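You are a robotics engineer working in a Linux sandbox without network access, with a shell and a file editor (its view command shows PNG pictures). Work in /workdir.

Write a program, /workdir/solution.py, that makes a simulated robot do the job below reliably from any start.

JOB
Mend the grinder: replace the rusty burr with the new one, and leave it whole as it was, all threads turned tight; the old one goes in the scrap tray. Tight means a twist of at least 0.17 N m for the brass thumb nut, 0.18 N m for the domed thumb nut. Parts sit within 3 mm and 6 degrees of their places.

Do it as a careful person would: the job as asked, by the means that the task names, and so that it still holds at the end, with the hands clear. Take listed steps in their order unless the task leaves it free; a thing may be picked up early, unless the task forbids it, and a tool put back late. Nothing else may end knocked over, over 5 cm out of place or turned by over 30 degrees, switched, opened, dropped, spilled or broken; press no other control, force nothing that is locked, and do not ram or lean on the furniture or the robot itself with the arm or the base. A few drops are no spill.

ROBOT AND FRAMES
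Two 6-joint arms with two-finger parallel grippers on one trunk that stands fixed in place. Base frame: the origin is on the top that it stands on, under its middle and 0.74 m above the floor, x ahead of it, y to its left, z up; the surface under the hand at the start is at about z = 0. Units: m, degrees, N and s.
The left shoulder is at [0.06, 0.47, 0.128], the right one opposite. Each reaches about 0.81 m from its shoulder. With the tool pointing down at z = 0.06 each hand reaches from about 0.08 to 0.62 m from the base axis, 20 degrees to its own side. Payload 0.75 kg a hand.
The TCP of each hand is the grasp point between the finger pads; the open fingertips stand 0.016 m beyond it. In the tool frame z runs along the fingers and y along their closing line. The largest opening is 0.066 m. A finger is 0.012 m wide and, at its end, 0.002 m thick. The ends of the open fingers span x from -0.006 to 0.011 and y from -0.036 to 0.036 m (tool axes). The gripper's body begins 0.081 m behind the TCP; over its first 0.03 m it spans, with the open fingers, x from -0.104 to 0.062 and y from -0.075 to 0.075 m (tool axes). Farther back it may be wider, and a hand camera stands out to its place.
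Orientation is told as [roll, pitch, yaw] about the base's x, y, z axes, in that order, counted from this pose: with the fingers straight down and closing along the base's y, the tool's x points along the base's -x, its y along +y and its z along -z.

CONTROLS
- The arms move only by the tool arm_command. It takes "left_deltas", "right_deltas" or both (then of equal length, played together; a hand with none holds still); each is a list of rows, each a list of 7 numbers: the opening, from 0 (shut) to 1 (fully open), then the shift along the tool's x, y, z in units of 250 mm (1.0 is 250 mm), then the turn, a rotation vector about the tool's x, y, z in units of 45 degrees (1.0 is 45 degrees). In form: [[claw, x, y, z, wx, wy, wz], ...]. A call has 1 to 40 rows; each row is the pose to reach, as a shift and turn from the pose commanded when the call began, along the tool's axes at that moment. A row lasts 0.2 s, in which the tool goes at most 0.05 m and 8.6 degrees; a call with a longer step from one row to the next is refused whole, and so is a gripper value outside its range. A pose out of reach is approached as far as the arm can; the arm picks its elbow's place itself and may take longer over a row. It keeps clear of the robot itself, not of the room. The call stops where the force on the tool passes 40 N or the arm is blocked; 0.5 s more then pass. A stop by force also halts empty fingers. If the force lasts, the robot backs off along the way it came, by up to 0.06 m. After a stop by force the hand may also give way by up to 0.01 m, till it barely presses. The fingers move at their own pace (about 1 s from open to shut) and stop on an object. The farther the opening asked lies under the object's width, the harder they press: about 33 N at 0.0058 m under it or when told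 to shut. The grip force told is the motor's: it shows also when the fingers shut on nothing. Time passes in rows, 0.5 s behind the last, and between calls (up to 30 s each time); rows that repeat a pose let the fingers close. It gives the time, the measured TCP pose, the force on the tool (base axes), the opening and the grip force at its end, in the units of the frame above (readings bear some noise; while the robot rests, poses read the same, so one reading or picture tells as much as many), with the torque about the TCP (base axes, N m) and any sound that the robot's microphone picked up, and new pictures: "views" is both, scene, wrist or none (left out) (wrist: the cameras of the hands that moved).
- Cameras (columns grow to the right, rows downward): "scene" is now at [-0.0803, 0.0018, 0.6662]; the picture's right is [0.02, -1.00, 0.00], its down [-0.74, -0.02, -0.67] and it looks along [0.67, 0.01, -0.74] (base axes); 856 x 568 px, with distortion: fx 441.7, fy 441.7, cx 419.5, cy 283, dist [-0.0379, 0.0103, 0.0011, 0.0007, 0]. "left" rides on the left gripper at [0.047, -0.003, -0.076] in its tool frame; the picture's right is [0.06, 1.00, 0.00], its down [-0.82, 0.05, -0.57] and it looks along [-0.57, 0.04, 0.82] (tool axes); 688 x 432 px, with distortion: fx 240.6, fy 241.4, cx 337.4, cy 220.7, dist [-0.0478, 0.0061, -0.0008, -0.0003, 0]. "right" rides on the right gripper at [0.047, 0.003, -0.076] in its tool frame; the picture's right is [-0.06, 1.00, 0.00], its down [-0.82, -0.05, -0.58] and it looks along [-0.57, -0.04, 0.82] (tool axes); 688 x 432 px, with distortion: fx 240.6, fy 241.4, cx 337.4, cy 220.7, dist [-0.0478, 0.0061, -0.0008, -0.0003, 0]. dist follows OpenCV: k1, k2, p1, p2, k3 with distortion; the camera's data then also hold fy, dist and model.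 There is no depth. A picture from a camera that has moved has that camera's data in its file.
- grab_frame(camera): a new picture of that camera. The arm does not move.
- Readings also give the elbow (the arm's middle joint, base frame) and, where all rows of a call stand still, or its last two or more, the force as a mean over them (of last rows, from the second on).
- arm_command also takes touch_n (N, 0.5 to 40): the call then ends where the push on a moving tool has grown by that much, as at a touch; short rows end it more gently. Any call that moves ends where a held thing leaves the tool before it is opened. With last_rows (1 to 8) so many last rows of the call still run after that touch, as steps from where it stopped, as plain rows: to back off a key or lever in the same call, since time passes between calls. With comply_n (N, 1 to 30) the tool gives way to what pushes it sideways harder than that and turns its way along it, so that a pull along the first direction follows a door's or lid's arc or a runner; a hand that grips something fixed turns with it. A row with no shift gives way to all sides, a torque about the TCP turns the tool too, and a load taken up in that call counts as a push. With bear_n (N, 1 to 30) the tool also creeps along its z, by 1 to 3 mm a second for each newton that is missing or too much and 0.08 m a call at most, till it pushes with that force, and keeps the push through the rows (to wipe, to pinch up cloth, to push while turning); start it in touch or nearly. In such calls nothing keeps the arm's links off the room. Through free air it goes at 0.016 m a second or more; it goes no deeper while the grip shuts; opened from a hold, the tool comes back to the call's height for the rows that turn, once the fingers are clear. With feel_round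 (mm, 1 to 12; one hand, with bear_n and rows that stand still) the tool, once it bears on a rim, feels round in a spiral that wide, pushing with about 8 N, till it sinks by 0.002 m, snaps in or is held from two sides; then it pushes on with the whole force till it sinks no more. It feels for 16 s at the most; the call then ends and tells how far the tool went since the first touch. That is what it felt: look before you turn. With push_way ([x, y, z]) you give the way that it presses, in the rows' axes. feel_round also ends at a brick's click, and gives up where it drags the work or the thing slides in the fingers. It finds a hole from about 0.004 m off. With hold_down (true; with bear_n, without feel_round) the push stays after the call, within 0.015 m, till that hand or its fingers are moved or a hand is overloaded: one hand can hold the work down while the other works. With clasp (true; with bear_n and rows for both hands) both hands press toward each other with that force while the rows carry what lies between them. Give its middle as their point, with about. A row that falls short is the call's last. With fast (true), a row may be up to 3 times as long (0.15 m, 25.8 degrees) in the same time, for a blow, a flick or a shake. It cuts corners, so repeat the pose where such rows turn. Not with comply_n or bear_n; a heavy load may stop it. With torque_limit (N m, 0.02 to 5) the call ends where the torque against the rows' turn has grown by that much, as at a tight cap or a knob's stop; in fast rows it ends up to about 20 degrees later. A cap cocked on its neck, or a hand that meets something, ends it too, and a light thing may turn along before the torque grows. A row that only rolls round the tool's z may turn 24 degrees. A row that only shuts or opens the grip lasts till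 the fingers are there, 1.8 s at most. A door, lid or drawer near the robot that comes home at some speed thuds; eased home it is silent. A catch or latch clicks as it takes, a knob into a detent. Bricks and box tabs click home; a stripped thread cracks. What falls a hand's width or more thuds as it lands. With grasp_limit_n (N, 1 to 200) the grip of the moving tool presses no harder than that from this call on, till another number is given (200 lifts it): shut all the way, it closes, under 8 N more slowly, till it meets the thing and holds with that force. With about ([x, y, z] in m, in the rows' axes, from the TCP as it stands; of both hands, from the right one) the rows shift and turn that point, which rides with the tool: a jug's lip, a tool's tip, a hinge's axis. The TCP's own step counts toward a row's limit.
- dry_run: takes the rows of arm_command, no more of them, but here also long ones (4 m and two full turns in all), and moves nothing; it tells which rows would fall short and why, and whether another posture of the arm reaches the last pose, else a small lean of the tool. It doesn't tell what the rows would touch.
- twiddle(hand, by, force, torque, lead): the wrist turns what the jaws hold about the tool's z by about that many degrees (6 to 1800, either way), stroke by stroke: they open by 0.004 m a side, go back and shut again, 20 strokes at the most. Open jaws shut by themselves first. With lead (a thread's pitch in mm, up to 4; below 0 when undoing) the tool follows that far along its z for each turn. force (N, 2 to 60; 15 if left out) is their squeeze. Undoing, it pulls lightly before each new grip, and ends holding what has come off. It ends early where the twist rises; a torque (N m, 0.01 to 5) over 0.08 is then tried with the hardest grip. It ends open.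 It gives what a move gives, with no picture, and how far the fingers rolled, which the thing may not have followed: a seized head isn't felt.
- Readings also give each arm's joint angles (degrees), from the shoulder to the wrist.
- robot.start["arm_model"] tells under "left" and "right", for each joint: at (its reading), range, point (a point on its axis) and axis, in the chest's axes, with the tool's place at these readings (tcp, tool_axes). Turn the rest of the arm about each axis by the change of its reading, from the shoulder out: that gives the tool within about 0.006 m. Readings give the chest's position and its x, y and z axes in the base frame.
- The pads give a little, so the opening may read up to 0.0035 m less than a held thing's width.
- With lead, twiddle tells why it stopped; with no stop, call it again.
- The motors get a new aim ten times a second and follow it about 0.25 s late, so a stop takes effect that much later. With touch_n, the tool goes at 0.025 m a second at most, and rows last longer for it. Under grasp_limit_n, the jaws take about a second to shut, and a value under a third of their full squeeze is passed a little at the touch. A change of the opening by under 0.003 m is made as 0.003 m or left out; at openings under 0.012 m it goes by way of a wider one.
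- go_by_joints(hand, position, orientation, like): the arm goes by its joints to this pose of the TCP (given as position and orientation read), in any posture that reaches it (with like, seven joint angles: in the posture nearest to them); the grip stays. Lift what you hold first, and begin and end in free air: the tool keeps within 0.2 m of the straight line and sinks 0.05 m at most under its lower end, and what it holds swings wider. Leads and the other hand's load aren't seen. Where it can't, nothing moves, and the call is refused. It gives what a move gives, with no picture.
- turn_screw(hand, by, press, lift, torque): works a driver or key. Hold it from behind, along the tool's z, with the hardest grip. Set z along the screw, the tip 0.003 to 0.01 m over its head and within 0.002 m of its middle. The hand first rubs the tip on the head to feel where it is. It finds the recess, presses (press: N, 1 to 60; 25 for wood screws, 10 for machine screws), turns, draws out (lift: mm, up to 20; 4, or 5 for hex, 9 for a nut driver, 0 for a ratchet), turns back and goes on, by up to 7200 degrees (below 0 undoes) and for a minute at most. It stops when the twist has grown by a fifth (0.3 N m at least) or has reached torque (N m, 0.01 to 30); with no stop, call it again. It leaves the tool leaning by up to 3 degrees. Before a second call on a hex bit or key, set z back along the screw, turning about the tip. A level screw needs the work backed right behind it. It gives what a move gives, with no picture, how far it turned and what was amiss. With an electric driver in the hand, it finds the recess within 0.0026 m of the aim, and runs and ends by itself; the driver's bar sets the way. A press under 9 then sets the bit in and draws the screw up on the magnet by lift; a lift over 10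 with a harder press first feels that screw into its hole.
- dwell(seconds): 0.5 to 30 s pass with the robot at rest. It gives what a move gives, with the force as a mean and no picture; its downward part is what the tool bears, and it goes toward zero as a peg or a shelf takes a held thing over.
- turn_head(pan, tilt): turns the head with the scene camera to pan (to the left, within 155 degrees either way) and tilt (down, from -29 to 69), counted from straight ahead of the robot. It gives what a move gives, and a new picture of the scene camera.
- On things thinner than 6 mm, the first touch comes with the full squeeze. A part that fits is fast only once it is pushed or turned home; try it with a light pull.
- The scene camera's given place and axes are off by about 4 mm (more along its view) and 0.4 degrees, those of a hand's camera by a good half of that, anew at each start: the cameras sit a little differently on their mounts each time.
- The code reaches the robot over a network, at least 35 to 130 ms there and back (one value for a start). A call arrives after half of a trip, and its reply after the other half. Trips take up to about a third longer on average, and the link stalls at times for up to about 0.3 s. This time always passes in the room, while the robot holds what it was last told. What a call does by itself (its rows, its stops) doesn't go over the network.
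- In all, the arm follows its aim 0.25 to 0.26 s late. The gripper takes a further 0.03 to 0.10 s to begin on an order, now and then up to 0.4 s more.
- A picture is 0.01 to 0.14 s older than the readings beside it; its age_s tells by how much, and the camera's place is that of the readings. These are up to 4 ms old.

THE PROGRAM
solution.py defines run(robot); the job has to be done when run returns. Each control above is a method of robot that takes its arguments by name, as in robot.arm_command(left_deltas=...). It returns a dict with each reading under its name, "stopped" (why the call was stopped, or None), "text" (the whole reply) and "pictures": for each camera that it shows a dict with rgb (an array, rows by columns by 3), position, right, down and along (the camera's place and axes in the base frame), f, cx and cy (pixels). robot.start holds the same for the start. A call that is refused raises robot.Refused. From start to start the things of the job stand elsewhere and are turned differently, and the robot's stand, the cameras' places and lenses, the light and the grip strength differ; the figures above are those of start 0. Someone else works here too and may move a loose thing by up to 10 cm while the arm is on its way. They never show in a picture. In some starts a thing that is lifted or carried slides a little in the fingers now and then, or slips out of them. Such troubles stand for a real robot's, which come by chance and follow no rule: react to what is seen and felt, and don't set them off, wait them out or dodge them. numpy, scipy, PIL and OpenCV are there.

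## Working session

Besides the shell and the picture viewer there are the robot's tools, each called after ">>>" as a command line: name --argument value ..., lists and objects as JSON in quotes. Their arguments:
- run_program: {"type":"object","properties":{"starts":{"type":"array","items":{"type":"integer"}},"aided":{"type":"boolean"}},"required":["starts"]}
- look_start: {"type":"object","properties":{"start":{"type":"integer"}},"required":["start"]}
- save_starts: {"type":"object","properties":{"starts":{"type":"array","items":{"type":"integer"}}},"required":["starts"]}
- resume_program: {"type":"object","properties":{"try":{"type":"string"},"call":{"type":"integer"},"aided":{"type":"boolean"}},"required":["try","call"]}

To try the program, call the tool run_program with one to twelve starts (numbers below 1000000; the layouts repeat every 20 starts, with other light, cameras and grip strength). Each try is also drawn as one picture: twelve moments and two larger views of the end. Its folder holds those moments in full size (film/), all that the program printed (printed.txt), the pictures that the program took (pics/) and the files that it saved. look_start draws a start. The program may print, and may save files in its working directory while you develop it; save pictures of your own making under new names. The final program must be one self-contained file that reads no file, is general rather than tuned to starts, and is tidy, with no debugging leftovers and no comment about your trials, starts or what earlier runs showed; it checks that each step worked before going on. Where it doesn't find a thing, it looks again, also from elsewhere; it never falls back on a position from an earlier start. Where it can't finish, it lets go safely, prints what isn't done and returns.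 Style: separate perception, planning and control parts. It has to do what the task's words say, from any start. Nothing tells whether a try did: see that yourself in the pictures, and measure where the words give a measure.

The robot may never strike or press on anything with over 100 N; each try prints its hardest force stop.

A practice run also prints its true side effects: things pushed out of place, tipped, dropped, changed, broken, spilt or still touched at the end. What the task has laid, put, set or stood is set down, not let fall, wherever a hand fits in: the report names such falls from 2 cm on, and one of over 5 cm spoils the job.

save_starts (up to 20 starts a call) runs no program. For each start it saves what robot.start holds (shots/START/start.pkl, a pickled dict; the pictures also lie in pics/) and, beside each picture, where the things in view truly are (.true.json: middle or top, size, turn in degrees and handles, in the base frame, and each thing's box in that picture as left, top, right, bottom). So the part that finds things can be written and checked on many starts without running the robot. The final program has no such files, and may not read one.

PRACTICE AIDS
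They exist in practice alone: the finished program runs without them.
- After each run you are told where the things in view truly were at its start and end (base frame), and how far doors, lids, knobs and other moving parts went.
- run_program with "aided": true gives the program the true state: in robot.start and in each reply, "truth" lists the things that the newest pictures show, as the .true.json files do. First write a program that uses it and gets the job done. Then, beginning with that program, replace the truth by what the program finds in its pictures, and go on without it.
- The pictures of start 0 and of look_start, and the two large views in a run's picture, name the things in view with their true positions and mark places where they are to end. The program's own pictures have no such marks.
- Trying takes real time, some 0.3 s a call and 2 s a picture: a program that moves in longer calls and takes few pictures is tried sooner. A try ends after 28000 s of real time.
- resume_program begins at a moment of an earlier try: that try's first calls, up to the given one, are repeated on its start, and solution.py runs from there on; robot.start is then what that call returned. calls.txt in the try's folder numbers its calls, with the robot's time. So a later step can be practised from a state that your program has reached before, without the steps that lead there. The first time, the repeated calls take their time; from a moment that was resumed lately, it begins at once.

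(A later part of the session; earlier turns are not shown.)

```bash
cd /workdir/dev; cat p2b_world.py p3a_chain.py p4_arm.py
```

```text
# ======================================================================================
# Perception: the things on the bench
# ======================================================================================

RAISED = 0.07      # what rests higher than this is on the grinder


@dataclass(eq=False)
class Thing:
    """A part of the grinder."""
    name: str
    kind: Kind
    seat: np.ndarray            # its pose in the body's frame when the grinder is whole
    frame: np.ndarray = None    # None while it is in a hand or lost
    last: np.ndarray = None     # its pose when it got lost
    seated: bool = False        # it is on its shaft or stud
    placed: bool = False        # it is as the job wants it in the end
    buried: bool = False        # it is taken to have fallen into the hopper

    @property
    def fallen(self):
        return tilt_of(self.frame) > 30

    @property
    def raised(self):
        return self.frame[2, 3] > RAISED

    def lose(self, last):
        self.last, self.frame, self.seated, self.placed = last, None, False, False


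def lattice(xs, ys, pitch, z=0.0):
    x, y = np.meshgrid(np.arange(*xs, pitch), np.arange(*ys, pitch))
    return np.c_[x.ravel(), y.ravel(), np.full(x.size, z)]


def headings(period, step):
    return [upright(0, 0, 0, yaw) for yaw in np.arange(0, period, step)]


class World:
    """Where everything is believed to be. The grinder's body is the landmark that the arms are aligned to."""

    BENCH = ((0.0, 0.60), (-0.62, 0.62))

    def __init__(self, shoulders):
        self.body, self.board, self.tray = np.eye(4), None, None
        self.shunned = []       # (shape, pose) pairs that could not be set down because something was in the way
        self.fixtures = [(MAST, np.eye(4))] + [(FOOT, upright(*shoulder, 0)) for shoulder in shoulders]
        self.dome = Thing("domed nut", DOMED_KIND, upright(0, 0, 0.151))
        self.crank = Thing("crank", CRANK_KIND, upright(0, 0, 0.139))
        self.nuts = [Thing(f"{place} brass nut", BRASS_KIND, upright(x, y, 0.089))
                     for place, (x, y) in zip(("front", "rear"), STUDS)]
        self.hopper = Thing("hopper", HOPPER_KIND, upright(0, 0, 0.085))
        self.old_burr = Thing("rusty burr", BURR_KIND, upright(0, 0, 0.085))
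        self.new_burr = Thing("new burr", BURR_KIND, upright(0, 0, 0.085))
        self.stack = [self.dome, self.crank, *self.nuts, self.hopper]
        self.things = [*self.stack, self.old_burr, self.new_burr]
        for thing in self.things[:-1]:
            thing.frame, thing.seated, thing.placed = thing.seat, True, thing in self.stack

    def move_body(self, frame):
        for thing in self.things:
            if thing.seated:
                thing.frame = frame @ inverse(self.body) @ thing.frame
        self.body = frame

    def take_in(self, view):
        """Learns from a picture of the bench where the grinder and its board are; tells whether both were seen."""
        body = find_grinder(view, self)
        if body is None:
            return False
        if self.board is not None:
            body = upright(*body[:3, 3], yaw_of(self.body) + wrap(yaw_of(body) - yaw_of(self.body), 90))
        self.move_body(body)
        board = find_board(view, self)
        if board is None:
            return self.board is not None
        self.board = board
        self.tray = find_tray(view, self)
        if self.new_burr.frame is None and self.new_burr.last is None:
            guesses = part_guesses(view, self, self.new_burr, body[:3, 3], 1.0)
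            self.new_burr.frame = next((match.frame for merit, match in guesses if merit > 0.75), None)
        return True

    def seat(self, thing):
        return self.body @ thing.seat

    def shape_of(self, thing):
        return SEATED_HOPPER if thing is self.hopper and thing.seated else thing.kind.shape

    def grinder(self, *skip):
        """The body and what sits on it, as (shape, pose) pairs."""
        return [(BODY, self.body)] + [(self.shape_of(thing), thing.frame) for thing in self.things
                                      if thing.seated and thing not in skip]

    def solids(self, *skip):
        """Everything that stands on the bench."""
        loose = [(thing.kind.shape, thing.frame) for thing in self.things
                 if not thing.seated and thing.frame is not None and thing not in skip]
        return self.grinder(*skip) + loose + ([] if self.tray is None else [(TRAY, self.tray)])

    def cloud(self, *skip):
        members = self.solids(*skip) + self.fixtures + [(BACKDROP, self.board)]
        return np.vstack([carry(frame, shape.cloud) for shape, frame in members])

    def on_board(self, points, inset=0.0):
        local = carry(inverse(self.board), points)
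        return (np.abs(local[..., :2]) < BOARD.corners[:, :2].max(0) - inset).all(-1)

    def in_tray(self, thing):
        middle = carry(inverse(self.tray) @ thing.frame, thing.kind.shape.middle)
        return bool((np.abs(middle) < [0.045, 0.035, 0.035]).all())

    def may_hide(self, thing):
        """Whether a part that is nowhere to be seen may have fallen into the hopper."""
        return self.hopper.seated and thing.last is not None and distance_across(thing.last[:3, 3], self.body[:3, 3]) < 0.09

    def level(self, points, inset=0.0):
        """Height of the board or the bench under the points."""
        return np.where(self.on_board(points, inset), BOARD_TOP, 0.0)

    def floor_spots(self, pitch, near=None, within=None):
        """Places where a loose thing may rest."""
        spots = lattice(*self.BENCH, pitch)
        if near is not None:
            spots = spots[distance_across(spots, near) < within]
        spots[:, 2] = self.level(spots)
        free = carry(inverse(self.board), spots)[:, 0] < 0.2
        for shape, frame in self.fixtures + [(BODY, self.body)]:
            free &= shape.clearance(carry(inverse(frame), spots + [0, 0, 0.005])) > 0.004
        return spots[free]

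    def hiding_spots(self, thing, pitch, near, within):
        """Places where a lost part may rest: also on top of the grinder, but not where another part is."""
        top = carry(self.body, lattice((-0.072, 0.073), (-0.072, 0.073), pitch, 0.087))
        spots = np.vstack([self.floor_spots(pitch, near, within), top[distance_across(top, near) < within]])
        others = [carry(other.frame, other.kind.shape.cloud) for other in self.things
                  if other.frame is not None and other not in (thing, self.hopper)]
        return spots[cKDTree(np.vstack(others)).query(spots + 0.01 * UP)[0] > 0.008] if others else spots


def best_of(view, shape, guesses, prior, obstacles=(), reaches=(5, 3, 2, 1.5)):
    """Refines what detect gave, and ranks it by score and fit together."""
    matches = [(score, Fit(view, shape, frame, prior, obstacles).refine(frame, reaches)) for score, frame in guesses]
    return sorted(((score + 0.5 * match.share, match) for score, match in matches), key=lambda pair: -pair[0])


def find_grinder(view, world):
    """The pose of the grinder's body in a picture of the bench, or None."""
    whole = Group([(shape, inverse(world.body) @ frame) for shape, frame in world.grinder()])
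    guesses = detect(view, whole, headings(360, 10), lattice((0.12, 0.56), (-0.42, 0.42), 0.012, BOARD_TOP), 0.012,
                     tile=0.22)
    guesses += [(score, frame @ heading) for score, frame in guesses[:1] for heading in headings(360, 90)[1:]]
    prior = spread([0.008, 0.008, 0.0005], [0.1, 0.1, 5])
    matches = [match for _, match in best_of(view, whole, guesses, prior, reaches=(7, 5, 3, 2, 1.5))]
    best = max(matches, key=Match.worth, default=None)
    if best is None or best.share < 0.33 or best.count < 100:
        return None
    return upright(*best.frame[:2, 3], BOARD_TOP, yaw_of(best.frame))


def find_board(view, world):
    """The pose of the board's top, its x away from the robot, or None."""
    x, y = world.body[:2, 3]
    guesses = detect(view, BOARD, headings(180, 2), lattice((x - 0.12, x + 0.12), (y - 0.3, y + 0.3), 0.012, BOARD_TOP),
                     0.012, tile=2.0)
    ranked = best_of(view, BOARD, guesses, spread([0.01, 0.01, 0.003], [0.4, 0.4, 2]), world.grinder(), (7, 5, 3, 2))
    if not ranked or ranked[0][1].share < 0.4:
        return None
    frame = ranked[0][1].frame
    return upright(*frame[:2, 3], BOARD_TOP, wrap(yaw_of(frame), 180))


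def tray_guesses(view, world):
    """Likely poses of the tray with their merits, the best first."""
    spots = world.floor_spots(0.008, view.eye, 1.3 * view.eye[2])
    guesses = detect(view, TRAY, headings(180, 10), spots, 0.008, world.grinder(), tile=view.eye[2] / 4)
    return best_of(view, TRAY, guesses, spread([0.005, 0.005, 0.003], [0.5, 0.5, 4]), world.grinder(), (7, 5, 3, 2, 1.5))


def find_tray(view, world):
    return next((levelled(match.frame) for merit, match in tray_guesses(view, world) if merit > 0.7), None)


def leeway(kind, tilt, spin):
    """Angles by which a part may be turned about its own axes; a round part's spin does not show."""
    return [tilt, tilt, spin if kind.yaws else 0.01]


def part_guesses(view, world, thing, near, within, apart=360):
    """Fits of a loose part, in any way that it can lie, with their merits, the best first."""
    kind, solids = thing.kind, world.solids(thing)
    pitch, rests = 0.007 if kind.yaws else 0.004, kind.rests
    if kind is HOPPER_KIND:
        rests = [rest for rest in rests if abs(wrap(yaw_of(rest) - yaw_of(thing.last))) < 90]
    spots, ranked = world.hiding_spots(thing, pitch, near, within), []
    for score, frame in detect(view, kind.shape, rests, spots, pitch, solids, apart=apart):
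        flat = tilt_of(frame) < 1 and frame[2, 3] < RAISED
        match = see_part(view, kind.shape, frame, 0.003, leeway(kind, 0.7 if flat else 7, 7), solids)
        ranked.append((score + 0.5 * match.share, match))
    return sorted(ranked, key=lambda pair: -pair[0])


def recognise(view, world, thing, point):
    """The pose of a part that a close picture shows near a point, or None."""
    best = max((match for _, match in part_guesses(view, world, thing, point, 0.035, 25)), key=Match.worth, default=None)
    return best.frame if best is not None and best.share > 0.5 and best.count > 20 else None


def find_on_seat(view, world, thing):
    """The pose of a part that a close picture shows anywhere along its shaft or stud, or None."""
    kind, seat = thing.kind, world.seat(thing)
    best = max((see_part(view, kind.shape, shifted(seat, height * UP), [0.001, 0.001, 0.002],
                         leeway(kind, 1 if kind.thread else 5, 5), world.solids(thing), 3)
                for height in np.arange(0, kind.gate + 0.004, 0.004)), key=Match.worth)
    return best.frame if best.share > 0.45 and best.count > 20 else None


def camera_mount(view, mount, width):
    """The pose of a hand's camera in the tool frame, put right by where the fingers show in its picture."""
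    view.frame = mount
    match = Fit(view, Fingers(width), np.eye(4), spread(0.0025, 0.2)).search(8)
    return inverse(match.frame) @ mount if match.share > 0.5 else None


def see_tool(view, tool, doubt, landmarks, hints, obstacles, tries):
    """The true pose of the tool, from where the landmarks show in its camera's picture.

    Hints are known less exactly: they only help to tell edges apart that look alike.
    """
    def group(members):
        return Group([(shape, inverse(tool) @ frame) for shape, frame in members])

    rough = Fit(view, group(landmarks + hints), tool, doubt, obstacles).search(tries, 10 if tries > 1 else 7)
    match = Fit(view, group(landmarks), tool, doubt, obstacles + hints).refine(rough.frame, (1.5, 1.5))
    return Match(tool @ inverse(match.frame) @ tool, match.covariance, match.share, match.count)


def see_part(view, shape, expected, shift, angle, obstacles, tries=1):
    """Fits a part near its expected pose; shift and angle say how far off that may be, in the part's axes."""
    axes = np.kron(np.eye(2), expected[:3, :3])
    prior = axes @ spread(shift, angle) @ axes.T
    return Fit(view, shape, expected, prior, obstacles).search(tries, 10 if tries > 4 else 5)


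def see_load(view, shape, expected, pads, has_yaw, obstacles):
    """Fits a gripped part near its expected pose; pads is the frame between the finger pads."""
    lever = np.eye(6)
    lever[:3, 3:] = np.radians(np.cross(expected[:3, 3] - pads[:3, 3], np.eye(3)))
    axes = lever @ np.kron(np.eye(2), pads[:3, :3])
    prior = axes @ spread([0.0015, 0.001, 0.002], [1.2, 2.5, 1.5]) @ axes.T
    if not has_yaw:
        spin = np.r_[0, 0, 0, expected[:3, 2]]
        prior -= 0.999 * np.outer(prior @ spin, prior @ spin) / (spin @ prior @ spin)
    return Fit(view, shape, expected, prior, obstacles).search(2, 5)


# ======================================================================================
# Planning
# ======================================================================================

class Chain:
    """The kinematics of one arm."""

    def __init__(self, reading, side):
        model = reading["arm_model"][side]
        chest = pose(reading["chest position"], nearest_axes(np.array(reading["chest axes"]).T))
        self.used = [i for i, axis in enumerate(model["axis"]) if np.linalg.norm(axis) > 0.5]
        self.zero = np.array(model["at"])[self.used]
        self.limits = np.array(model["range"])[self.used]
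        self.points = carry(chest, np.array(model["point"])[self.used])
        self.axes = np.array(model["axis"])[self.used] @ chest[:3, :3].T
        self.axes /= np.linalg.norm(self.axes, axis=1)[:, None]
        self.shoulder = self.points[0, :2]
        self.tool = chest @ pose(model["tcp"], nearest_axes(np.array(model["tool_axes"]).T))

    def links(self, joints):
        """The tool's pose, a point on each joint's axis, and the axes."""
        motion, points, axes = np.eye(4), [], []
        for point, axis, angle in zip(self.points, self.axes, joints - self.zero):
            points.append(carry(motion, point))
            axes.append(motion[:3, :3] @ axis)
            motion = motion @ pivot(point, axis * angle)
        return motion @ self.tool, np.array(points), np.array(axes)

    def tool_at(self, joints):
        return self.links(joints)[0]

    def forward(self, joints):
        """The tool's pose, and its step for one degree of each joint."""
        tool, points, axes = self.links(joints)
        return tool, np.vstack([np.radians(np.cross(axes, tool[:3, 3] - points)).T, axes.T])

    def blend(self, start, end, shares):
        """Joint angles along a way on which the tool's height and its distance from the shoulder change evenly."""
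        def polar(tool):
            return np.array([np.linalg.norm(tool[:2, 3] - self.shoulder), tool[2, 3]])

        first, last = polar(self.tool_at(start)), polar(self.tool_at(end))
        for share in shares:
            joints = start + share * (end - start)
            tool, jacobian = self.forward(joints)
            outward, upward = first + share * (last - first) - polar(tool)
            miss = np.r_[outward * (tool[:2, 3] - self.shoulder) / polar(tool)[0], upward, 0, 0, 0]
            yield joints + self.step(jacobian, miss)

    @staticmethod
    def step(jacobian, miss):
        """The change of the joints that makes up a small miss of the tool."""
        scale = np.array([200.0] * 3 + [1.0] * 3)
        jacobian = jacobian * scale[:, None]
        return np.linalg.solve(jacobian.T @ jacobian + 1e-4 * np.eye(6), jacobian.T @ (miss * scale))

    def solve(self, target, joints):
        """Joint angles near the given ones that reach the target, or None."""
        joints = np.array(joints, float)
        for _ in range(20):
            tool, jacobian = self.forward(joints)
            miss = difference(target, tool)
            if np.abs(miss[:3]).max() < 2.5e-5 and np.abs(miss[3:]).max() < 0.005:
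                return joints
            step = self.step(jacobian, miss)
            joints += step * min(1.0, 30 / np.abs(step).max())
            joints[2] = max(joints[2], self.limits[2, 0] + 4)
        return None


# ======================================================================================
# Control: the arms
# ======================================================================================

class Arm:
    """One arm. Its true pose is the read one, put right by joint offsets that are learnt from pictures.

    Friction holds each joint till its command leads it by some slack; the commands make up for that.
    """

    NEGLIGIBLE = np.array([0.03, 0.04, 0.04, 0.10, 0.10, 0.15])

    def __init__(self, rig, side):
        self.rig, self.side = rig, side
        self.chain = Chain(rig.reading, side)
        self.offsets, self.doubt, self.lead = np.zeros(6), np.eye(6) * 2.0 ** 2, np.zeros(6)
        self.update()
        self.fixed_at = self.joints
        self.opening = min(self.width, FULL_OPENING)
        self.mount = inverse(self.pose) @ View(rig.reading["pictures"][side]).frame

    def read(self, name):
        return self.rig.reading[self.side + "_" + name]

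    def update(self):
        """Takes the joint angles from the tool's read pose, which is given more finely than they are."""
        axes = Rotation.from_euler("xyz", self.read("orientation"), degrees=True).as_matrix() @ TOOL_DOWN
        coarse = np.array(self.read("joint angles"))[self.chain.used]
        fine = self.chain.solve(pose(self.read("position"), axes), coarse)
        self.joints = coarse if fine is None else fine

    @property
    def width(self):
        return self.read("grip_width")

    @property
    def pose(self):
        return self.chain.tool_at(self.joints + self.offsets)

    @property
    def yaw(self):
        return yaw_of(self.pose[:3, :3] @ TOOL_DOWN)

    def slack(self):
        """How far each joint's command must lead it; the shoulder's friction grows with the reach."""
        reach = np.linalg.norm(self.pose[:2, 3] - self.chain.shoulder)
        return np.array([0.11, 0.1 + 0.95 * reach, 0.32, 0.04, 0.12, 0.05])

    def uncertainty(self):
        """Covariance of the joint offsets, grown by the way travelled since they were last seen."""
        travel = np.linalg.norm((self.joints - self.fixed_at) * [1, 1, 1, 1, 1, 0.3])
        return self.doubt + np.eye(6) * min(0.08 + 0.01 * travel, 0.5) ** 2

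    def pose_doubt(self):
        jacobian = self.chain.forward(self.joints + self.offsets)[1]
        return jacobian @ self.uncertainty() @ jacobian.T + spread(0.0005, 0.1)

    def correct(self, seen, covariance):
        """Takes up a pose of the tool that a picture gave."""
        jacobian = self.chain.forward(self.joints + self.offsets)[1]
        doubt = self.uncertainty()
        gain = doubt @ jacobian.T @ np.linalg.inv(jacobian @ doubt @ jacobian.T + spread(0.00005, 0.02))
        for _ in range(3):
            self.offsets = self.offsets + gain @ difference(seen, self.pose)
        self.doubt = doubt - gain @ jacobian @ doubt + gain @ covariance @ gain.T
        self.fixed_at = self.joints

    def send(self, steps, openings=None, **options):
        """Plays poses, given from the commanded one, as the rows of one call; gives why it stopped, if it did."""
        openings = [self.opening] * len(steps) if openings is None else openings
        rows = [[float(value) for value in (opening / FULL_OPENING, *(step[:3, 3] / 0.25), *(turn_of(step) / 45))]
                for opening, step in zip(openings, steps)]
        self.opening, before = openings[-1], self.joints
        reply = self.rig.call("arm_command", **{self.side + "_deltas": rows}, **options)
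        self.lead = np.zeros(6) if reply["stopped"] else self.lead + np.r_[(before - self.joints)[:5], 0]
        return reply["stopped"] or ("fell short of its aim" if "out of reach" in reply["text"] else None)

    def follow(self, path, touching=False):
        """Moves through true joint angles, a row each. In touch, what the joints fall short counts as a push."""
        before, slack = self.joints, self.slack()
        origin = inverse(self.chain.tool_at(before + self.lead))
        reached, way, steps = before, np.zeros(6), []
        for wanted in np.array(path) - self.offsets:
            moves = np.abs(wanted - reached) > self.NEGLIGIBLE
            way, reached = np.where(moves, np.sign(wanted - reached), way), np.where(moves, wanted, reached)
            command = wanted + way * slack
            steps.append(origin @ self.chain.tool_at(command))
        stopped = self.send(steps)
        self.lead = command - self.joints
        if stopped:
            self.lead = np.zeros(6)
        elif not touching:
            went = way * (self.joints - before) > 0.1
            self.lead = np.where(went, way * slack, np.clip(self.lead, -slack, slack))
        return stopped

    def go(self, target, pace=0.012, touching=False):
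        """Moves the tool along a straight line."""
        path = [self.joints + self.offsets]
        for frame in between(self.pose, target, pace):
            path.append(self.chain.solve(frame, path[-1]))
            if path[-1] is None:
                raise Trouble(f"the {self.side} arm cannot reach {target[:3, 3].round(3)}")
        return self.follow(path[1:], touching)

    def swing(self, end, pace=0.025):
        """Moves evenly in all joints to the given true angles, starting and stopping gently."""
        start = self.joints + self.offsets
        frames = [self.chain.tool_at(joints) for joints in self.chain.blend(start, end, np.linspace(0, 1, 9))]
        steps = np.array([difference(b, a) for a, b in zip(frames, frames[1:])])
        need = 8 * max(np.linalg.norm(steps[:, :3], axis=1).max() / pace, np.linalg.norm(steps[:, 3:], axis=1).max() / 5.5)
        if need > 36:
            return self.swing(next(self.chain.blend(start, end, [0.5])), pace) or self.swing(end, pace)
        shares = np.cumsum([0.5, *np.ones(int(need)), 0.5])
        return self.follow(list(self.chain.blend(start, end, shares / shares[-1])))

    def settle(self, target, side=0.0008, height=0.002, angle=1.0, tries=4):
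        """Closes in on a pose in free air; gives why it stopped, if it did."""
        stopped = None
        for _ in range(tries):
            miss = difference(target, self.pose)
            if stopped or np.hypot(*miss[:2]) < side and abs(miss[2]) < height and np.linalg.norm(miss[3:]) < angle:
                break
            stopped = self.go(target)
        return stopped

    def relax(self):
        """Takes the lead off the joints, so that the tool neither creeps nor pushes on what it touches."""
        if (np.abs(self.lead) > 0.3 * self.slack()).any():
            self.follow([self.joints + self.offsets])

    def set_opening(self, width):
        if width != self.opening:
            self.send([np.eye(4)], [width])

    def roll(self, keys, pace=23.5, **options):
        """Plays (opening, clockwise roll) keys in which the tool only turns about its own axis."""
        steps, openings, previous = [], [], 0.0
        for opening, angle in keys:
            count = max(1, int(np.ceil(abs(angle - previous) / pace)))
            steps += [upright(0, 0, 0, previous + (angle - previous) * i / count) for i in range(1, count + 1)]
            openings += [opening] * count
            previous = angle
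        return self.send(steps, openings, **options)

    def picture(self):
        """A picture of the hand's camera, posed by the arm, with what the fingers cover marked."""
        view = View(self.rig.grab(self.side))
        view.frame = self.mount
        covered = np.zeros(view.covered.shape, np.uint8)
        for hull in Fingers(self.width).hulls:
            cv2.fillConvexPoly(covered, cv2.convexHull(view.project(hull).astype(np.int32)), 1)
        view.covered = cv2.dilate(covered, np.ones((7, 7), np.uint8)) > 0
        view.frame = self.pose @ self.mount
        return view


class Rig:
    """The robot with its newest readings."""

    def __init__(self, robot):
        self.robot, self.reading = robot, dict(robot.start)
        self.arms = [Arm(self, side) for side in ("left", "right")]

    def call(self, name, **arguments):
        try:
            reply = getattr(self.robot, name)(**arguments)
        except self.robot.Refused as refusal:
            raise Trouble(f"the robot refused a move: {refusal}") from refusal
        self.reading.update(reply)
        for arm in self.arms:
            arm.update()
        return reply

    def grab(self, camera):
        return self.robot.grab_frame(camera=camera)["pictures"][camera]

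    def look(self, pan, tilt):
        return View(self.call("turn_head", pan=pan, tilt=tilt)["pictures"]["scene"])
```

```bash
cd /workdir/dev; cat p3b_plan.py; cat devlog.py e_full.py; cat /workdir/tr.sh
```

```text
PAD = np.array([0.0, 0.0, 0.010])
FINGERTIPS = np.array([[0.008, 0.0, 0.016], [-0.002, 0.0, 0.016]])
HOVER = 0.045
STEEP_LEANS = (48, -38, 38, -28, 25, -15, 0)


@lru_cache(maxsize=None)
def hand_shape(opening):
    """The fingers and, with some margin, the gripper's body and the wrist, in the tool frame."""
    return Shape([*[Lump(hull) for hull in Fingers(opening).hulls],
                  block(0.03, opening / 2 + 0.035, (-0.081, -0.056)), block((0.03, 0.066), 0.025, (-0.09, -0.062)),
                  block((-0.107, 0.065), 0.079, (-0.14, -0.077)), lathe([(0.05, -0.25), (0.05, -0.14)], sides=8)])


def grasp_for(kind, yaw, lean=0.0):
    """The tool's pose in the frame of an upright part that it grips."""
    axes = tool_axes(yaw, lean)
    drop = -((FINGERTIPS - PAD) @ axes[2]).min()
    return pose((kind.tip + drop) * UP - axes @ PAD, axes)


def grip_frame(thing):
    """The frame from which grasps are counted: a part that stands about upright is gripped as if it stood level."""
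    return thing.frame if tilt_of(thing.frame) > 13 else levelled(thing.frame)


@dataclass
class Grasp:
    """Which arm grips a part, the tool's pose in the part's frame, and the part's width there."""
    arm: object
    frame: np.ndarray
    girth: float

    def tool(self, thing):
        return grip_frame(thing) @ self.frame


@dataclass
class Turning:
    """How a hand turns a nut: between two yaws, sweep apart, of which first is the anticlockwise one."""
    first: float
    sweep: float
    strain: float

    def used(self, yaw):
        """How far a hand at this yaw has got along the clockwise stroke."""
        return wrap(self.first - self.sweep / 2 - yaw) + self.sweep / 2


class Planner:
    """Chooses arms, grips, places and ways. Goals are "seat", "tray", "aside" and "between" (the arms)."""

    def __init__(self, world, arms):
        self.world, self.arms = world, arms

    def next_step(self):
        """The part to move next and its goal, or None when the job is done."""
        world = self.world
        strays = [thing for thing in world.things if thing.frame is not None and thing.raised and not thing.seated]
        stripping = not world.old_burr.placed or any(thing.buried for thing in world.things)
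        steps = [(thing, "aside") for thing in strays + [thing for thing in world.stack if thing.seated and stripping]]
        steps += [(thing, "tray" if thing is world.old_burr else "seat")
                  for thing in (world.old_burr, world.new_burr, *reversed(world.stack)) if not thing.placed]
        return steps[0] if steps else None

    def joints_for(self, arm, tool):
        """True joint angles for a pose of the tool, or None where it is out of easy reach."""
        way = tool[:2, 3] - arm.chain.shoulder
        if not 0.16 < np.linalg.norm(way) < 0.72:
            return None
        bearing, senses = np.degrees(np.arctan2(way[1], way[0])), np.sign(arm.chain.axes[:, 2])
        roll = wrap(yaw_of(tool[:3, :3] @ TOOL_DOWN) - bearing)
        joints = arm.chain.solve(tool, [senses[0] * bearing, 20, 70, 0, 85, senses[5] * roll])
        if joints is None:
            return None
        joints[5] = wrap(joints[5])
        read, limits = joints - arm.offsets, arm.chain.limits
        within = (read > limits[:, 0] + [8, 8, 14, 8, 8, 6]).all() and (read < limits[:, 1] - 6).all()
        return joints if within and abs(joints[3]) < 75 and joints[4] > 20 else None

    def gap(self, arm, joints, opening, cloud, load=None):
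        """The least room round the hand, the forearm and a load (shape, pose in the tool frame)."""
        tool, points, _ = arm.chain.links(joints)
        gaps = []
        for shape, frame in [(hand_shape(round(opening, 3)), tool)] + ([(load[0], tool @ load[1])] if load else []):
            corners = carry(frame, shape.corners)
            gaps += [shape.clearance(carry(inverse(frame), cloud)).min(),
                     (corners[:, 2] - self.world.level(corners, -0.004)).min()]
        elbow, forearm = points[2], points[4] - points[2]
        high = cloud[cloud[:, 2] > min(elbow[2], points[4, 2]) - 0.08] - elbow
        along = np.clip(high @ forearm / (forearm @ forearm), 0, 1)
        return min(*gaps, np.linalg.norm(high - along[:, None] * forearm, axis=1).min(initial=1) - 0.045)

    def strain(self, arm, tool, lift, opening, cloud, load=None):
        """How awkward it is to stand at a pose and rise from it; infinite where that cannot be done."""
        tips = carry(tool, FINGERTIPS)
        tool = shifted(tool, max(0.002 if load else 0.0, (self.world.level(tips) + 0.002 - tips[:, 2]).max()) * UP)
        low = self.joints_for(arm, tool)
        high = None if low is None else self.joints_for(arm, shifted(tool, lift * UP))
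        if high is None or any(self.gap(arm, joints, opening, cloud, load) < 0.0005 for joints in (low, (low + high) / 2)):
            return np.inf
        beside = carry(inverse(tool), cloud[cloud[:, 2] > tool[2, 3] - 0.012])
        crowding = max(0.0, 0.015 - hand_shape(round(opening + 0.02, 3)).clearance(beside).min())
        return 0.05 * abs(low[5]) + 0.1 * abs(low[3]) + max(0.0, 40 - high[2]) + 1000 * crowding

    def turning(self, arm, thing):
        """The widest stroke with which an arm can turn a nut on its thread, or None."""
        kind, seat, cloud = thing.kind, self.world.seat(thing), self.world.cloud(thing)
        tool = upright(*seat[:3, 3]) @ grasp_for(kind, 0)
        low = self.joints_for(arm, tool)
        high = self.joints_for(arm, shifted(tool, kind.clear * UP))
        if low is None or high is None:
            return None
        rolls, sense = np.arange(-160, 161, 5), np.sign(arm.chain.axes[5, 2])
        free = [self.gap(arm, np.r_[low[:5], sense * roll], kind.opening, cloud) > 0.002 for roll in rolls]
        for count in range(37, 8, -1):
            middles = [(rolls[i] + rolls[i + count - 1]) / 2 for i in range(len(rolls) - count + 1)
                       if all(free[i:i + count])]
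            if middles:
                sweep = 5.0 * (count - 1)
                return Turning(min(middles, key=abs) + sweep / 2 - sense * low[5], sweep, max(0.0, 40 - high[2]))
        return None

    def parking(self, arm, thing, between=False, reserve=True):
        """Free poses on the board for a part, the handiest first."""
        world, kind = self.world, thing.kind
        taken = [carry(frame, shape.cloud) for shape, frame in world.solids(thing) + world.fixtures]
        if reserve and world.hopper.seated and thing is not world.hopper:
            for other in self.arms:
                taken += [carry(frame, HOPPER.cloud) for _, frame in self.parking(other, world.hopper, reserve=False)[:1]]
        if world.new_burr.frame is not None and thing is not world.new_burr:
            taken.append(carry(world.new_burr.frame, circle(0.032, 0, 24)[:, :3]))
        taken += [carry(frame, shape.cloud) for shape, frame in world.shunned]
        taken = cKDTree(np.vstack(taken)[:, :2])
        footprint = kind.shape.cloud[::len(kind.shape.cloud) // 100 + 1]
        spots = world.floor_spots(0.02)
        reach = [np.linalg.norm(spots[:, :2] - other.chain.shoulder, axis=1) for other in (self.arms if between else [arm])]
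        handy = (np.max(reach, 0) < 0.56) & (np.min(reach, 0) > 0.2) & (spots[:, 0] > 0.1) & (np.abs(spots[:, 1]) < 0.56)
        spots, reach = spots[handy], np.max(reach, 0)[handy]
        options = []
        for heading in headings(360, 90) if kind is CRANK_KIND else [np.eye(4)]:
            axes = world.body[:3, :3] @ heading[:3, :3]
            points = spots[:, None] + footprint @ axes.T
            room = taken.query(points[..., :2])[0].min(1, initial=1)
            on_board = world.on_board(points, 0.004 if kind is HOPPER_KIND else 0.02).all(1)
            cost = np.linalg.norm(spots[:, :2] - world.seat(thing)[:2, 3], axis=1) + 8 * np.clip(0.04 - room, 0, 1)
            cost += 0.03 * abs(wrap(yaw_of(heading))) / 90 + 2 * np.clip(reach - 0.44, 0, 1) + 0.2 * ~on_board
            fits = (on_board | ~world.on_board(points, -0.025).any(1)) & (room > 0.012)
            options += [(100 * price, pose(spot, axes)) for price, spot in zip(cost[fits], spots[fits])]
        return sorted(options, key=lambda option: option[0])

    @staticmethod
    def ways_to_stand(kind, held, place):
        """Poses for a part on a place, with their prices: upright, or as near to that as the hand can lean."""
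        if tilt_of(TOOL_DOWN @ held[:3, :3]) < 36:
            return [(0, place)] if kind.yaws else [(0, place @ heading) for heading in headings(360, 15)]
        leans = sorted(STEEP_LEANS, key=lambda lean: tilt_of(tool_axes(0, lean) @ held[:3, :3]))[:2]
        middle = np.r_[carry(place, kind.shape.middle)[:2], place[2, 3]]
        rests = [kind.resting(tool_axes(yaw, lean) @ held[:3, :3]) for lean in leans for yaw in range(0, 360, 30)]
        return [(3 * tilt_of(rest), shifted(rest, middle)) for rest in rests]

    def plan_put(self, arm, thing, held, goal):
        """The pose to give a part that lies in the tool as held, with its strain; None where there is none."""
        kind, world, cloud = thing.kind, self.world, self.world.cloud(thing)
        if goal == "seat" and tilt_of(TOOL_DOWN @ held[:3, :3]) > (6 if kind.thread else 36):
            return None
        if goal == "seat" and kind.thread:
            turning = self.turning(arm, thing)
            if turning is None:
                return None
            return turning.strain, pose(world.seat(thing)[:3, 3], tool_axes(turning.first) @ held[:3, :3])
        if goal == "seat":
            places, lift, load = [(0, world.seat(thing))], kind.clear, None
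        elif goal == "tray":
            places, lift, load = [(0, upright(*world.tray[:2, 3], TRAY_FLOOR))], HOVER, None
        else:
            places, lift, load = self.parking(arm, thing, goal == "between")[:100], HOVER, (kind.shape, held)
        options = [(price + extra, frame) for price, place in places
                   for extra, frame in self.ways_to_stand(kind, held, place)]
        best = None
        for price, frame in sorted(options, key=lambda option: option[0]):
            if best is not None and best[0] < price + 2:
                break
            strain = price + self.strain(arm, frame @ inverse(held), lift, kind.opening, cloud, load)
            if strain < (np.inf if best is None else best[0]):
                best = strain, frame
        return best

    def plan_knob(self, busy_arm):
        """The arm and the pose of its tool in which shutting the fingers centres the crank's knob, or None."""
        place = self.world.seat(self.world.crank) @ pose((*KNOB[:2], 0))
        cloud = self.world.cloud()
        options = [(abs(lean) + (0 if arm is busy_arm else 15)
                    + self.strain(arm, tool, KNOB_KIND.clear, FULL_OPENING, cloud), arm, tool)
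                   for arm in self.arms for lean in (0, 10, 20, 30, -10, -20)
                   for tool in (place @ grasp_for(KNOB_KIND, yaw, lean) for yaw in (90, -90))]
        strain, arm, tool = min(options, key=lambda option: option[0])
        return (arm, tool) if np.isfinite(strain) else None

    def grips(self, arm, thing, lean):
        """The grasps with which an arm can take a standing part, with their strains, the easiest first."""
        kind, cloud = thing.kind, self.world.cloud(thing)
        if thing.seated and kind.thread:
            turning = None if lean else self.turning(arm, thing)
            if turning is None:
                return []
            return [(turning.strain, Grasp(arm, grasp_for(kind, turning.first - yaw_of(thing.frame)), kind.girth))]
        grasps = [Grasp(arm, grasp_for(kind, yaw, lean), kind.girth) for yaw in kind.yaws or range(0, 360, 15)]
        lift = kind.clear if thing.seated else HOVER
        options = [(self.strain(arm, grasp.tool(thing), lift, kind.opening, cloud), grasp) for grasp in grasps]
        options = sorted((option for option in options if np.isfinite(option[0])), key=lambda option: option[0])
        return options if kind.yaws else options[:1]

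    def plan_take(self, thing, goal, busy_arm):
        """The grasp that brings a standing part to its goal in one go, or None."""
        best, least = None, np.inf
        for lean in (0, 10, -10, 20, -20, 30, -30):
            for arm in self.arms:
                price = abs(lean) + (0 if arm is busy_arm else 4)
                for strain, grasp in self.grips(arm, thing, lean) if price < least else []:
                    put = self.plan_put(arm, thing, inverse(grasp.frame), goal) if price + strain < least else None
                    if put is not None and price + strain + put[0] < least:
                        best, least = grasp, price + strain + put[0]
        return best

    def plan_righting(self, thing):
        """The grasp of a fallen part from which it can be set down most nearly upright, or None."""
        cloud, axis, options = self.world.cloud(), thing.frame[:3, 2], []
        heading = np.degrees(np.arctan2(axis[1], axis[0]))
        yaws = heading + np.arange(0, 360, 30 if tilt_of(thing.frame) > 155 else 180)
        for (point, girth), arm, yaw, lean in product(thing.kind.handles, self.arms, yaws, STEEP_LEANS):
            axes = tool_axes(yaw, lean)
            tool = pose(carry(thing.frame, point) - axes @ PAD, axes)
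            grasp = Grasp(arm, inverse(thing.frame) @ tool, girth)
            strain = self.strain(arm, tool, HOVER, girth + FINGER_ROOM, cloud)
            if np.isfinite(strain):
                options.append((strain + 3 * tilt_of(TOOL_DOWN @ grasp.frame[:3, :3].T), grasp))
        for _, grasp in sorted(options, key=lambda option: option[0])[:6]:
            if self.plan_put(grasp.arm, thing, inverse(grasp.frame), "aside") is not None:
                return grasp
        return None

    def lookouts(self, arm, point, distance, margin):
        """Poses of the tool from which its camera has a point in clear view, the easiest first."""
        cloud, solids, options = self.world.cloud(), self.world.solids(), []
        for lean, stretch in ((0, 1), (15, 1), (30, 1), (20, 1.2), (35, 1.2), (50, 1.3)):
            for yaw in range(0, 360, 30):
                axes = tool_axes(yaw, lean)
                eye = point - stretch * distance * axes @ turn([0, -18, 0]) @ UP
                tool = pose(eye - axes @ arm.mount[:3, 3], axes)
                joints = self.joints_for(arm, tool)
                if joints is not None and self.gap(arm, joints, FULL_OPENING, cloud) > margin:
                    hidden = hidden_by(solids, eye, point[None] + [0, 0, 0.01])[0]
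                    strain = 0.1 * abs(joints[5]) + 0.5 * max(0, 40 - joints[2])
                    options.append((lean + 100 * (stretch - 1) + strain + 60 * hidden, tool))
        return [tool for _, tool in sorted(options, key=lambda option: option[0])]

    def route(self, arm, tool, opening, load=None, margin=0.014):
        """Joint angles to pass on the shortest clear way to a pose of the tool."""
        start, end, cloud = arm.joints + arm.offsets, self.joints_for(arm, tool), self.world.cloud()
        if end is None:
            raise Trouble(f"the {arm.side} arm cannot reach {tool[:3, 3].round(3)}")
        ends = [(arm.chain.tool_at(joints)[:3, 3], self.gap(arm, joints, opening, cloud, load)) for joints in (start, end)]

        def raised(joints, z):
            """The pose of these joints at another height, drawn in toward the shoulder as far as it must be."""
            frame = arm.chain.tool_at(joints)
            inward = np.r_[arm.chain.shoulder - frame[:2, 3], 0]
            for share in (0, 0.04, 0.08, 0.15, 0.25):
                found = arm.chain.solve(shifted(frame, share * inward + (z - frame[2, 3]) * UP), joints)
                if found is not None and found[2] - arm.offsets[2] > arm.chain.limits[2, 0] + 12 and found[4] < 120:
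                    return found
            return joints

        def is_clear(a, b, growth):
            count = int(np.abs((b - a) * [1, 1, 1, 0.4, 0.4, 0.25]).max() / 1.2) + 2
            coarse_first = sorted(range(1, count), key=lambda index: -(index & -index))
            for joints in arm.chain.blend(a, b, np.array(coarse_first) / (count - 1)):
                position = arm.chain.tool_at(joints)[:3, 3]
                need = min(margin, *(room - 0.002 + growth * np.linalg.norm(position - point) for point, room in ends))
                if self.gap(arm, joints, opening, cloud, load) < need:
                    return False
            return True

        heights = [point[2] for point, _ in ends]
        ways = [[]]
        for z in np.r_[max(heights), np.arange(min(heights) + 0.015, 0.36, 0.025)]:
            ways += [[raised(start + share * (end - start), z)] for share in (0, 0.3, 0.5, 0.7, 1)]
            ways += [[raised(start + share * (end - start), z) for share in shares] for shares in ((0, 1), (0.2, 0.8))]

        def length(way):
            points = [arm.chain.tool_at(joints)[:3, 3] for joints in (start, *way, end)]
            return np.linalg.norm(np.diff(points, axis=0), axis=1).sum() + 0.02 * len(way)

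        ways.sort(key=length)
        for growth in (0.2, 0.05, 0.0):
            for way in ways:
                if all(is_clear(a, b, growth) for a, b in zip([start, *way], [*way, end])):
                    return [*way, end]
        raise Trouble(f"the {arm.side} arm has no clear way to {tool[:3, 3].round(3)}")


import pickle, os, sys, time, traceback
LOG=[]; NC=[0]; TR=[None]; STATE={}; OUT=open('trace.txt','w',buffering=1)
def mm(v): return np.round(np.asarray(v)*1e3,1).tolist()
def say(*a): print(NC[0],*a,file=OUT)
_call=Rig.call
def _lcall(self,name,**k):
    r=_call(self,name,**k); NC[0]+=1
    if r.get('truth'): TR[0]=r['truth']
    LOG.append((name,k,{a:b for a,b in r.items() if a not in('pictures','truth','text')},NC[0]))
    snd=[l for l in r['text'].split('\n') if not l.startswith(('left_','right_','chest','head pan','t:','left joints','right joints'))]
    if snd and name=='arm_command': say('   >>',' | '.join(snd)[:200])
    return r
def _lgrab(self,camera):
    r=self.robot.grab_frame(camera=camera); NC[0]+=1; TR[0]=r.get('truth'); a=[a for a in self.arms if a.side==camera][0]
    LOG.append(('grab',camera,dict(truth=TR[0],tool=a.pose,mount=a.mount,width=a.width,cam={k:v for k,v in r['pictures'][camera].items() if k!='rgb'}),NC[0])); return r['pictures'][camera]
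Rig.call=_lcall; Rig.grab=_lgrab
NAMES={'domed nut':'domed thumb nut','front brass nut':'brass thumb nut','rear brass nut':'brass thumb nut','hopper':'iron hopper','new burr':'burr'}
def tru(thing,F):
    c=[t for t in TR[0] or [] if t['name']==NAMES.get(thing.name,thing.name)]
    if not c: return ''
    p=carry(F,thing.kind.shape.middle) if F is not None else np.zeros(3); t=min(c,key=lambda t:np.linalg.norm(t['centre']-p))
    return 'TRUE d=%s tilt %s yaw %s'%(np.round((p-t['centre'])*1e3).astype(int).tolist(),t['tilt'],t['yaw'])+(' at %s'%t['centre'] if np.linalg.norm(p-t['centre'])>.02 else '')
def st(a): return 'p %s F %s Tz %s w %.1f/%.0f'%(mm(a.pose[:3,3]),a.read('wrist_force'),a.read('ft_torque')[2],a.width*1e3,a.read('grip_force'))
def hook(cls,name,pre=None,post=None):
    f=getattr(cls,name) if cls else globals()[name]
    def g(*a,**k):
        if pre: pre(*a,**k)
        r=f(*a,**k)
        if post: post(r,*a,**k)
        return r
    if cls: setattr(cls,name,g)
    else: globals()[name]=g
LAST={}
def _keep(r,view,shape,expected,*a,**k):
    LAST.setdefault('m',[]).append(r)
    if LOG and LOG[-1][0]=='grab': LOG[-1][2].setdefault('fits',[]).append((view.frame,expected,r.frame,r.share,r.count))
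hook(None,'see_part',post=_keep); hook(None,'see_load',post=_keep)
hook(Worker,'crank_within',post=lambda r,w,a,*x:say('    crank_within',r,'%.1f'%(yaw_of(w.world.crank.frame)-yaw_of(w.world.body)),_shares(),tru(w.world.crank,w.world.crank.frame)))
hook(None,'see_tool',post=lambda r,v,tool,*a,**k:say('    fix',mm(difference(r.frame,tool)[:3]),difference(r.frame,tool)[3:].round(1).tolist(),'%.2f'%r.share,r.count))
def _shares():
    M=LAST.pop('m',[]); m=max(M,key=lambda m:m.share,default=None)
    return '' if m is None else '%.2f/%d#%d'%(m.share,m.count,[x is m for x in M].index(True))
hook(Worker,'sight',post=lambda r,w,a,t,*x,**k:say('    sight',t.name,r,_shares(),mm((inverse(w.world.seat(t))@t.frame)[:3,3] if t.seated else t.frame[:3,3]),turn_of(t.frame).round(0).tolist() if t.kind.yaws else '',tru(t,t.frame)))
hook(Worker,'sight_load',post=lambda r,w,a,*x,**k:say('    load',_shares(),'H',mm(w.held[:3,3]),'rel',mm((inverse(w.world.seat(w.load))@a.pose@w.held)[:3,3]),turn_of(a.pose@w.held).round(1).tolist(),tru(w.load,a.pose@w.held)))
hook(Worker,'move',post=lambda r,w,a,T,*x,**k:say('      move miss',mm(difference(a.pose,T)[:3]),st(a)))
hook(Worker,'travel',post=lambda r,w,a,T,*x,**k:say('   travel',a.side,'miss',mm(difference(a.pose,T)[:3]),'q',a.joints.round().tolist(),st(a)))
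hook(Arm,'roll',post=lambda r,a,keys,*x,**k:say('      roll',len(keys),max(keys,key=lambda k:abs(k[1]))[1],st(a),'yaw %.0f'%yaw_of(a.pose[:3,:3]@TOOL_DOWN)))
hook(Worker,'comes_off',post=lambda r,w,a:say('    pull',r,st(a)))
hook(Worker,'lower',post=lambda r,w,a,*x,**k:say('   lowered %.1f'%(r*1e3),st(a)))
hook(Worker,'wiggle',post=lambda r,w,a,*x,**k:say('   wiggle',r,st(a)))
hook(None,'part_guesses',post=lambda r,v,w,t,*a,**k:say('   guesses',t.name,[('%.2f'%m,np.round(f[:3,3]*1e3).tolist(),round(tilt_of(f))) for m,f in r[:4]],tru(t,r[0][1]) if r else ''))
hook(Worker,'take',pre=lambda w,a,t,g:say('  TAKE',t.name,a.side,'lean %.0f'%tilt_of(g[:3,:3]@TOOL_DOWN),'t',w.rig.reading['t']))
def snap(w,*key):
    rob=w.rig.robot; rd=w.rig.reading; w.rig.robot=None; w.rig.reading={k:v for k,v in rd.items() if k not in('pictures','truth')}
    names={id(v):k for k,v in globals().items() if isinstance(v,(Shape,Kind))}
    import io; b=io.BytesIO()
    class P(pickle.Pickler):
        def persistent_id(s,o):
            if id(o) in names: return names[id(o)]
            if isinstance(o,type) and globals().get(o.__name__) is o and o.__name__ in('Worker','Rig','Arm','Chain','World','Thing','Planner','Turning'): return o.__name__
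    try: P(b).dump(w); STATE[NC[0]]=(key,b.getvalue())
    except Exception as e: say('snapfail',e)
    w.rig.robot=rob; w.rig.reading=rd
def unsnap(robot,path,call):
    import io; key,b=pickle.load(open(path+'/state.pkl','rb'))[call]
    class U(pickle.Unpickler):
        def persistent_load(s,k): return globals()[k]
    w=U(io.BytesIO(b)).load(); w.rig.robot=robot; w.rig.reading.update(robot.start); NC[0]=call; return w,key
def _find(w,t):
    snap(w,t.name,'find'); say('FIND',t.name,mm(w.last_seen.get(t,np.zeros(3))),'t',w.rig.reading['t'])
hook(Worker,'find',pre=_find)
def _bring(w,t,goal): snap(w,t.name,goal); say('BRING',t.name,goal,'t',w.rig.reading['t'])
hook(Worker,'bring',pre=_bring)
def guarded(f):
    try: f(); print('DONE')
    except Exception as e: say(traceback.format_exc()); print('FAILED at call',NC[0],repr(e)[:150])
    finally: pickle.dump(LOG,open('log.pkl','wb')); pickle.dump(STATE,open('state.pkl','wb')); print('cpu %.0f'%time.process_time())
def run(robot):
    guarded(lambda:mend(Worker(robot)))
# usage: tr.sh run start from to [exclude-regex]
awk -v a=$3 -v b=$4 '$1>=a && $1<=b' /workdir/runs/$1_start$2/trace.txt | grep -Ev "${5:-zzzz}" | sed -E 's/ +/ /g; s/, /,/g; s/(front|rear) brass nut/\1/; s/move miss/mv/' | cut -c1-${W:-150}
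```

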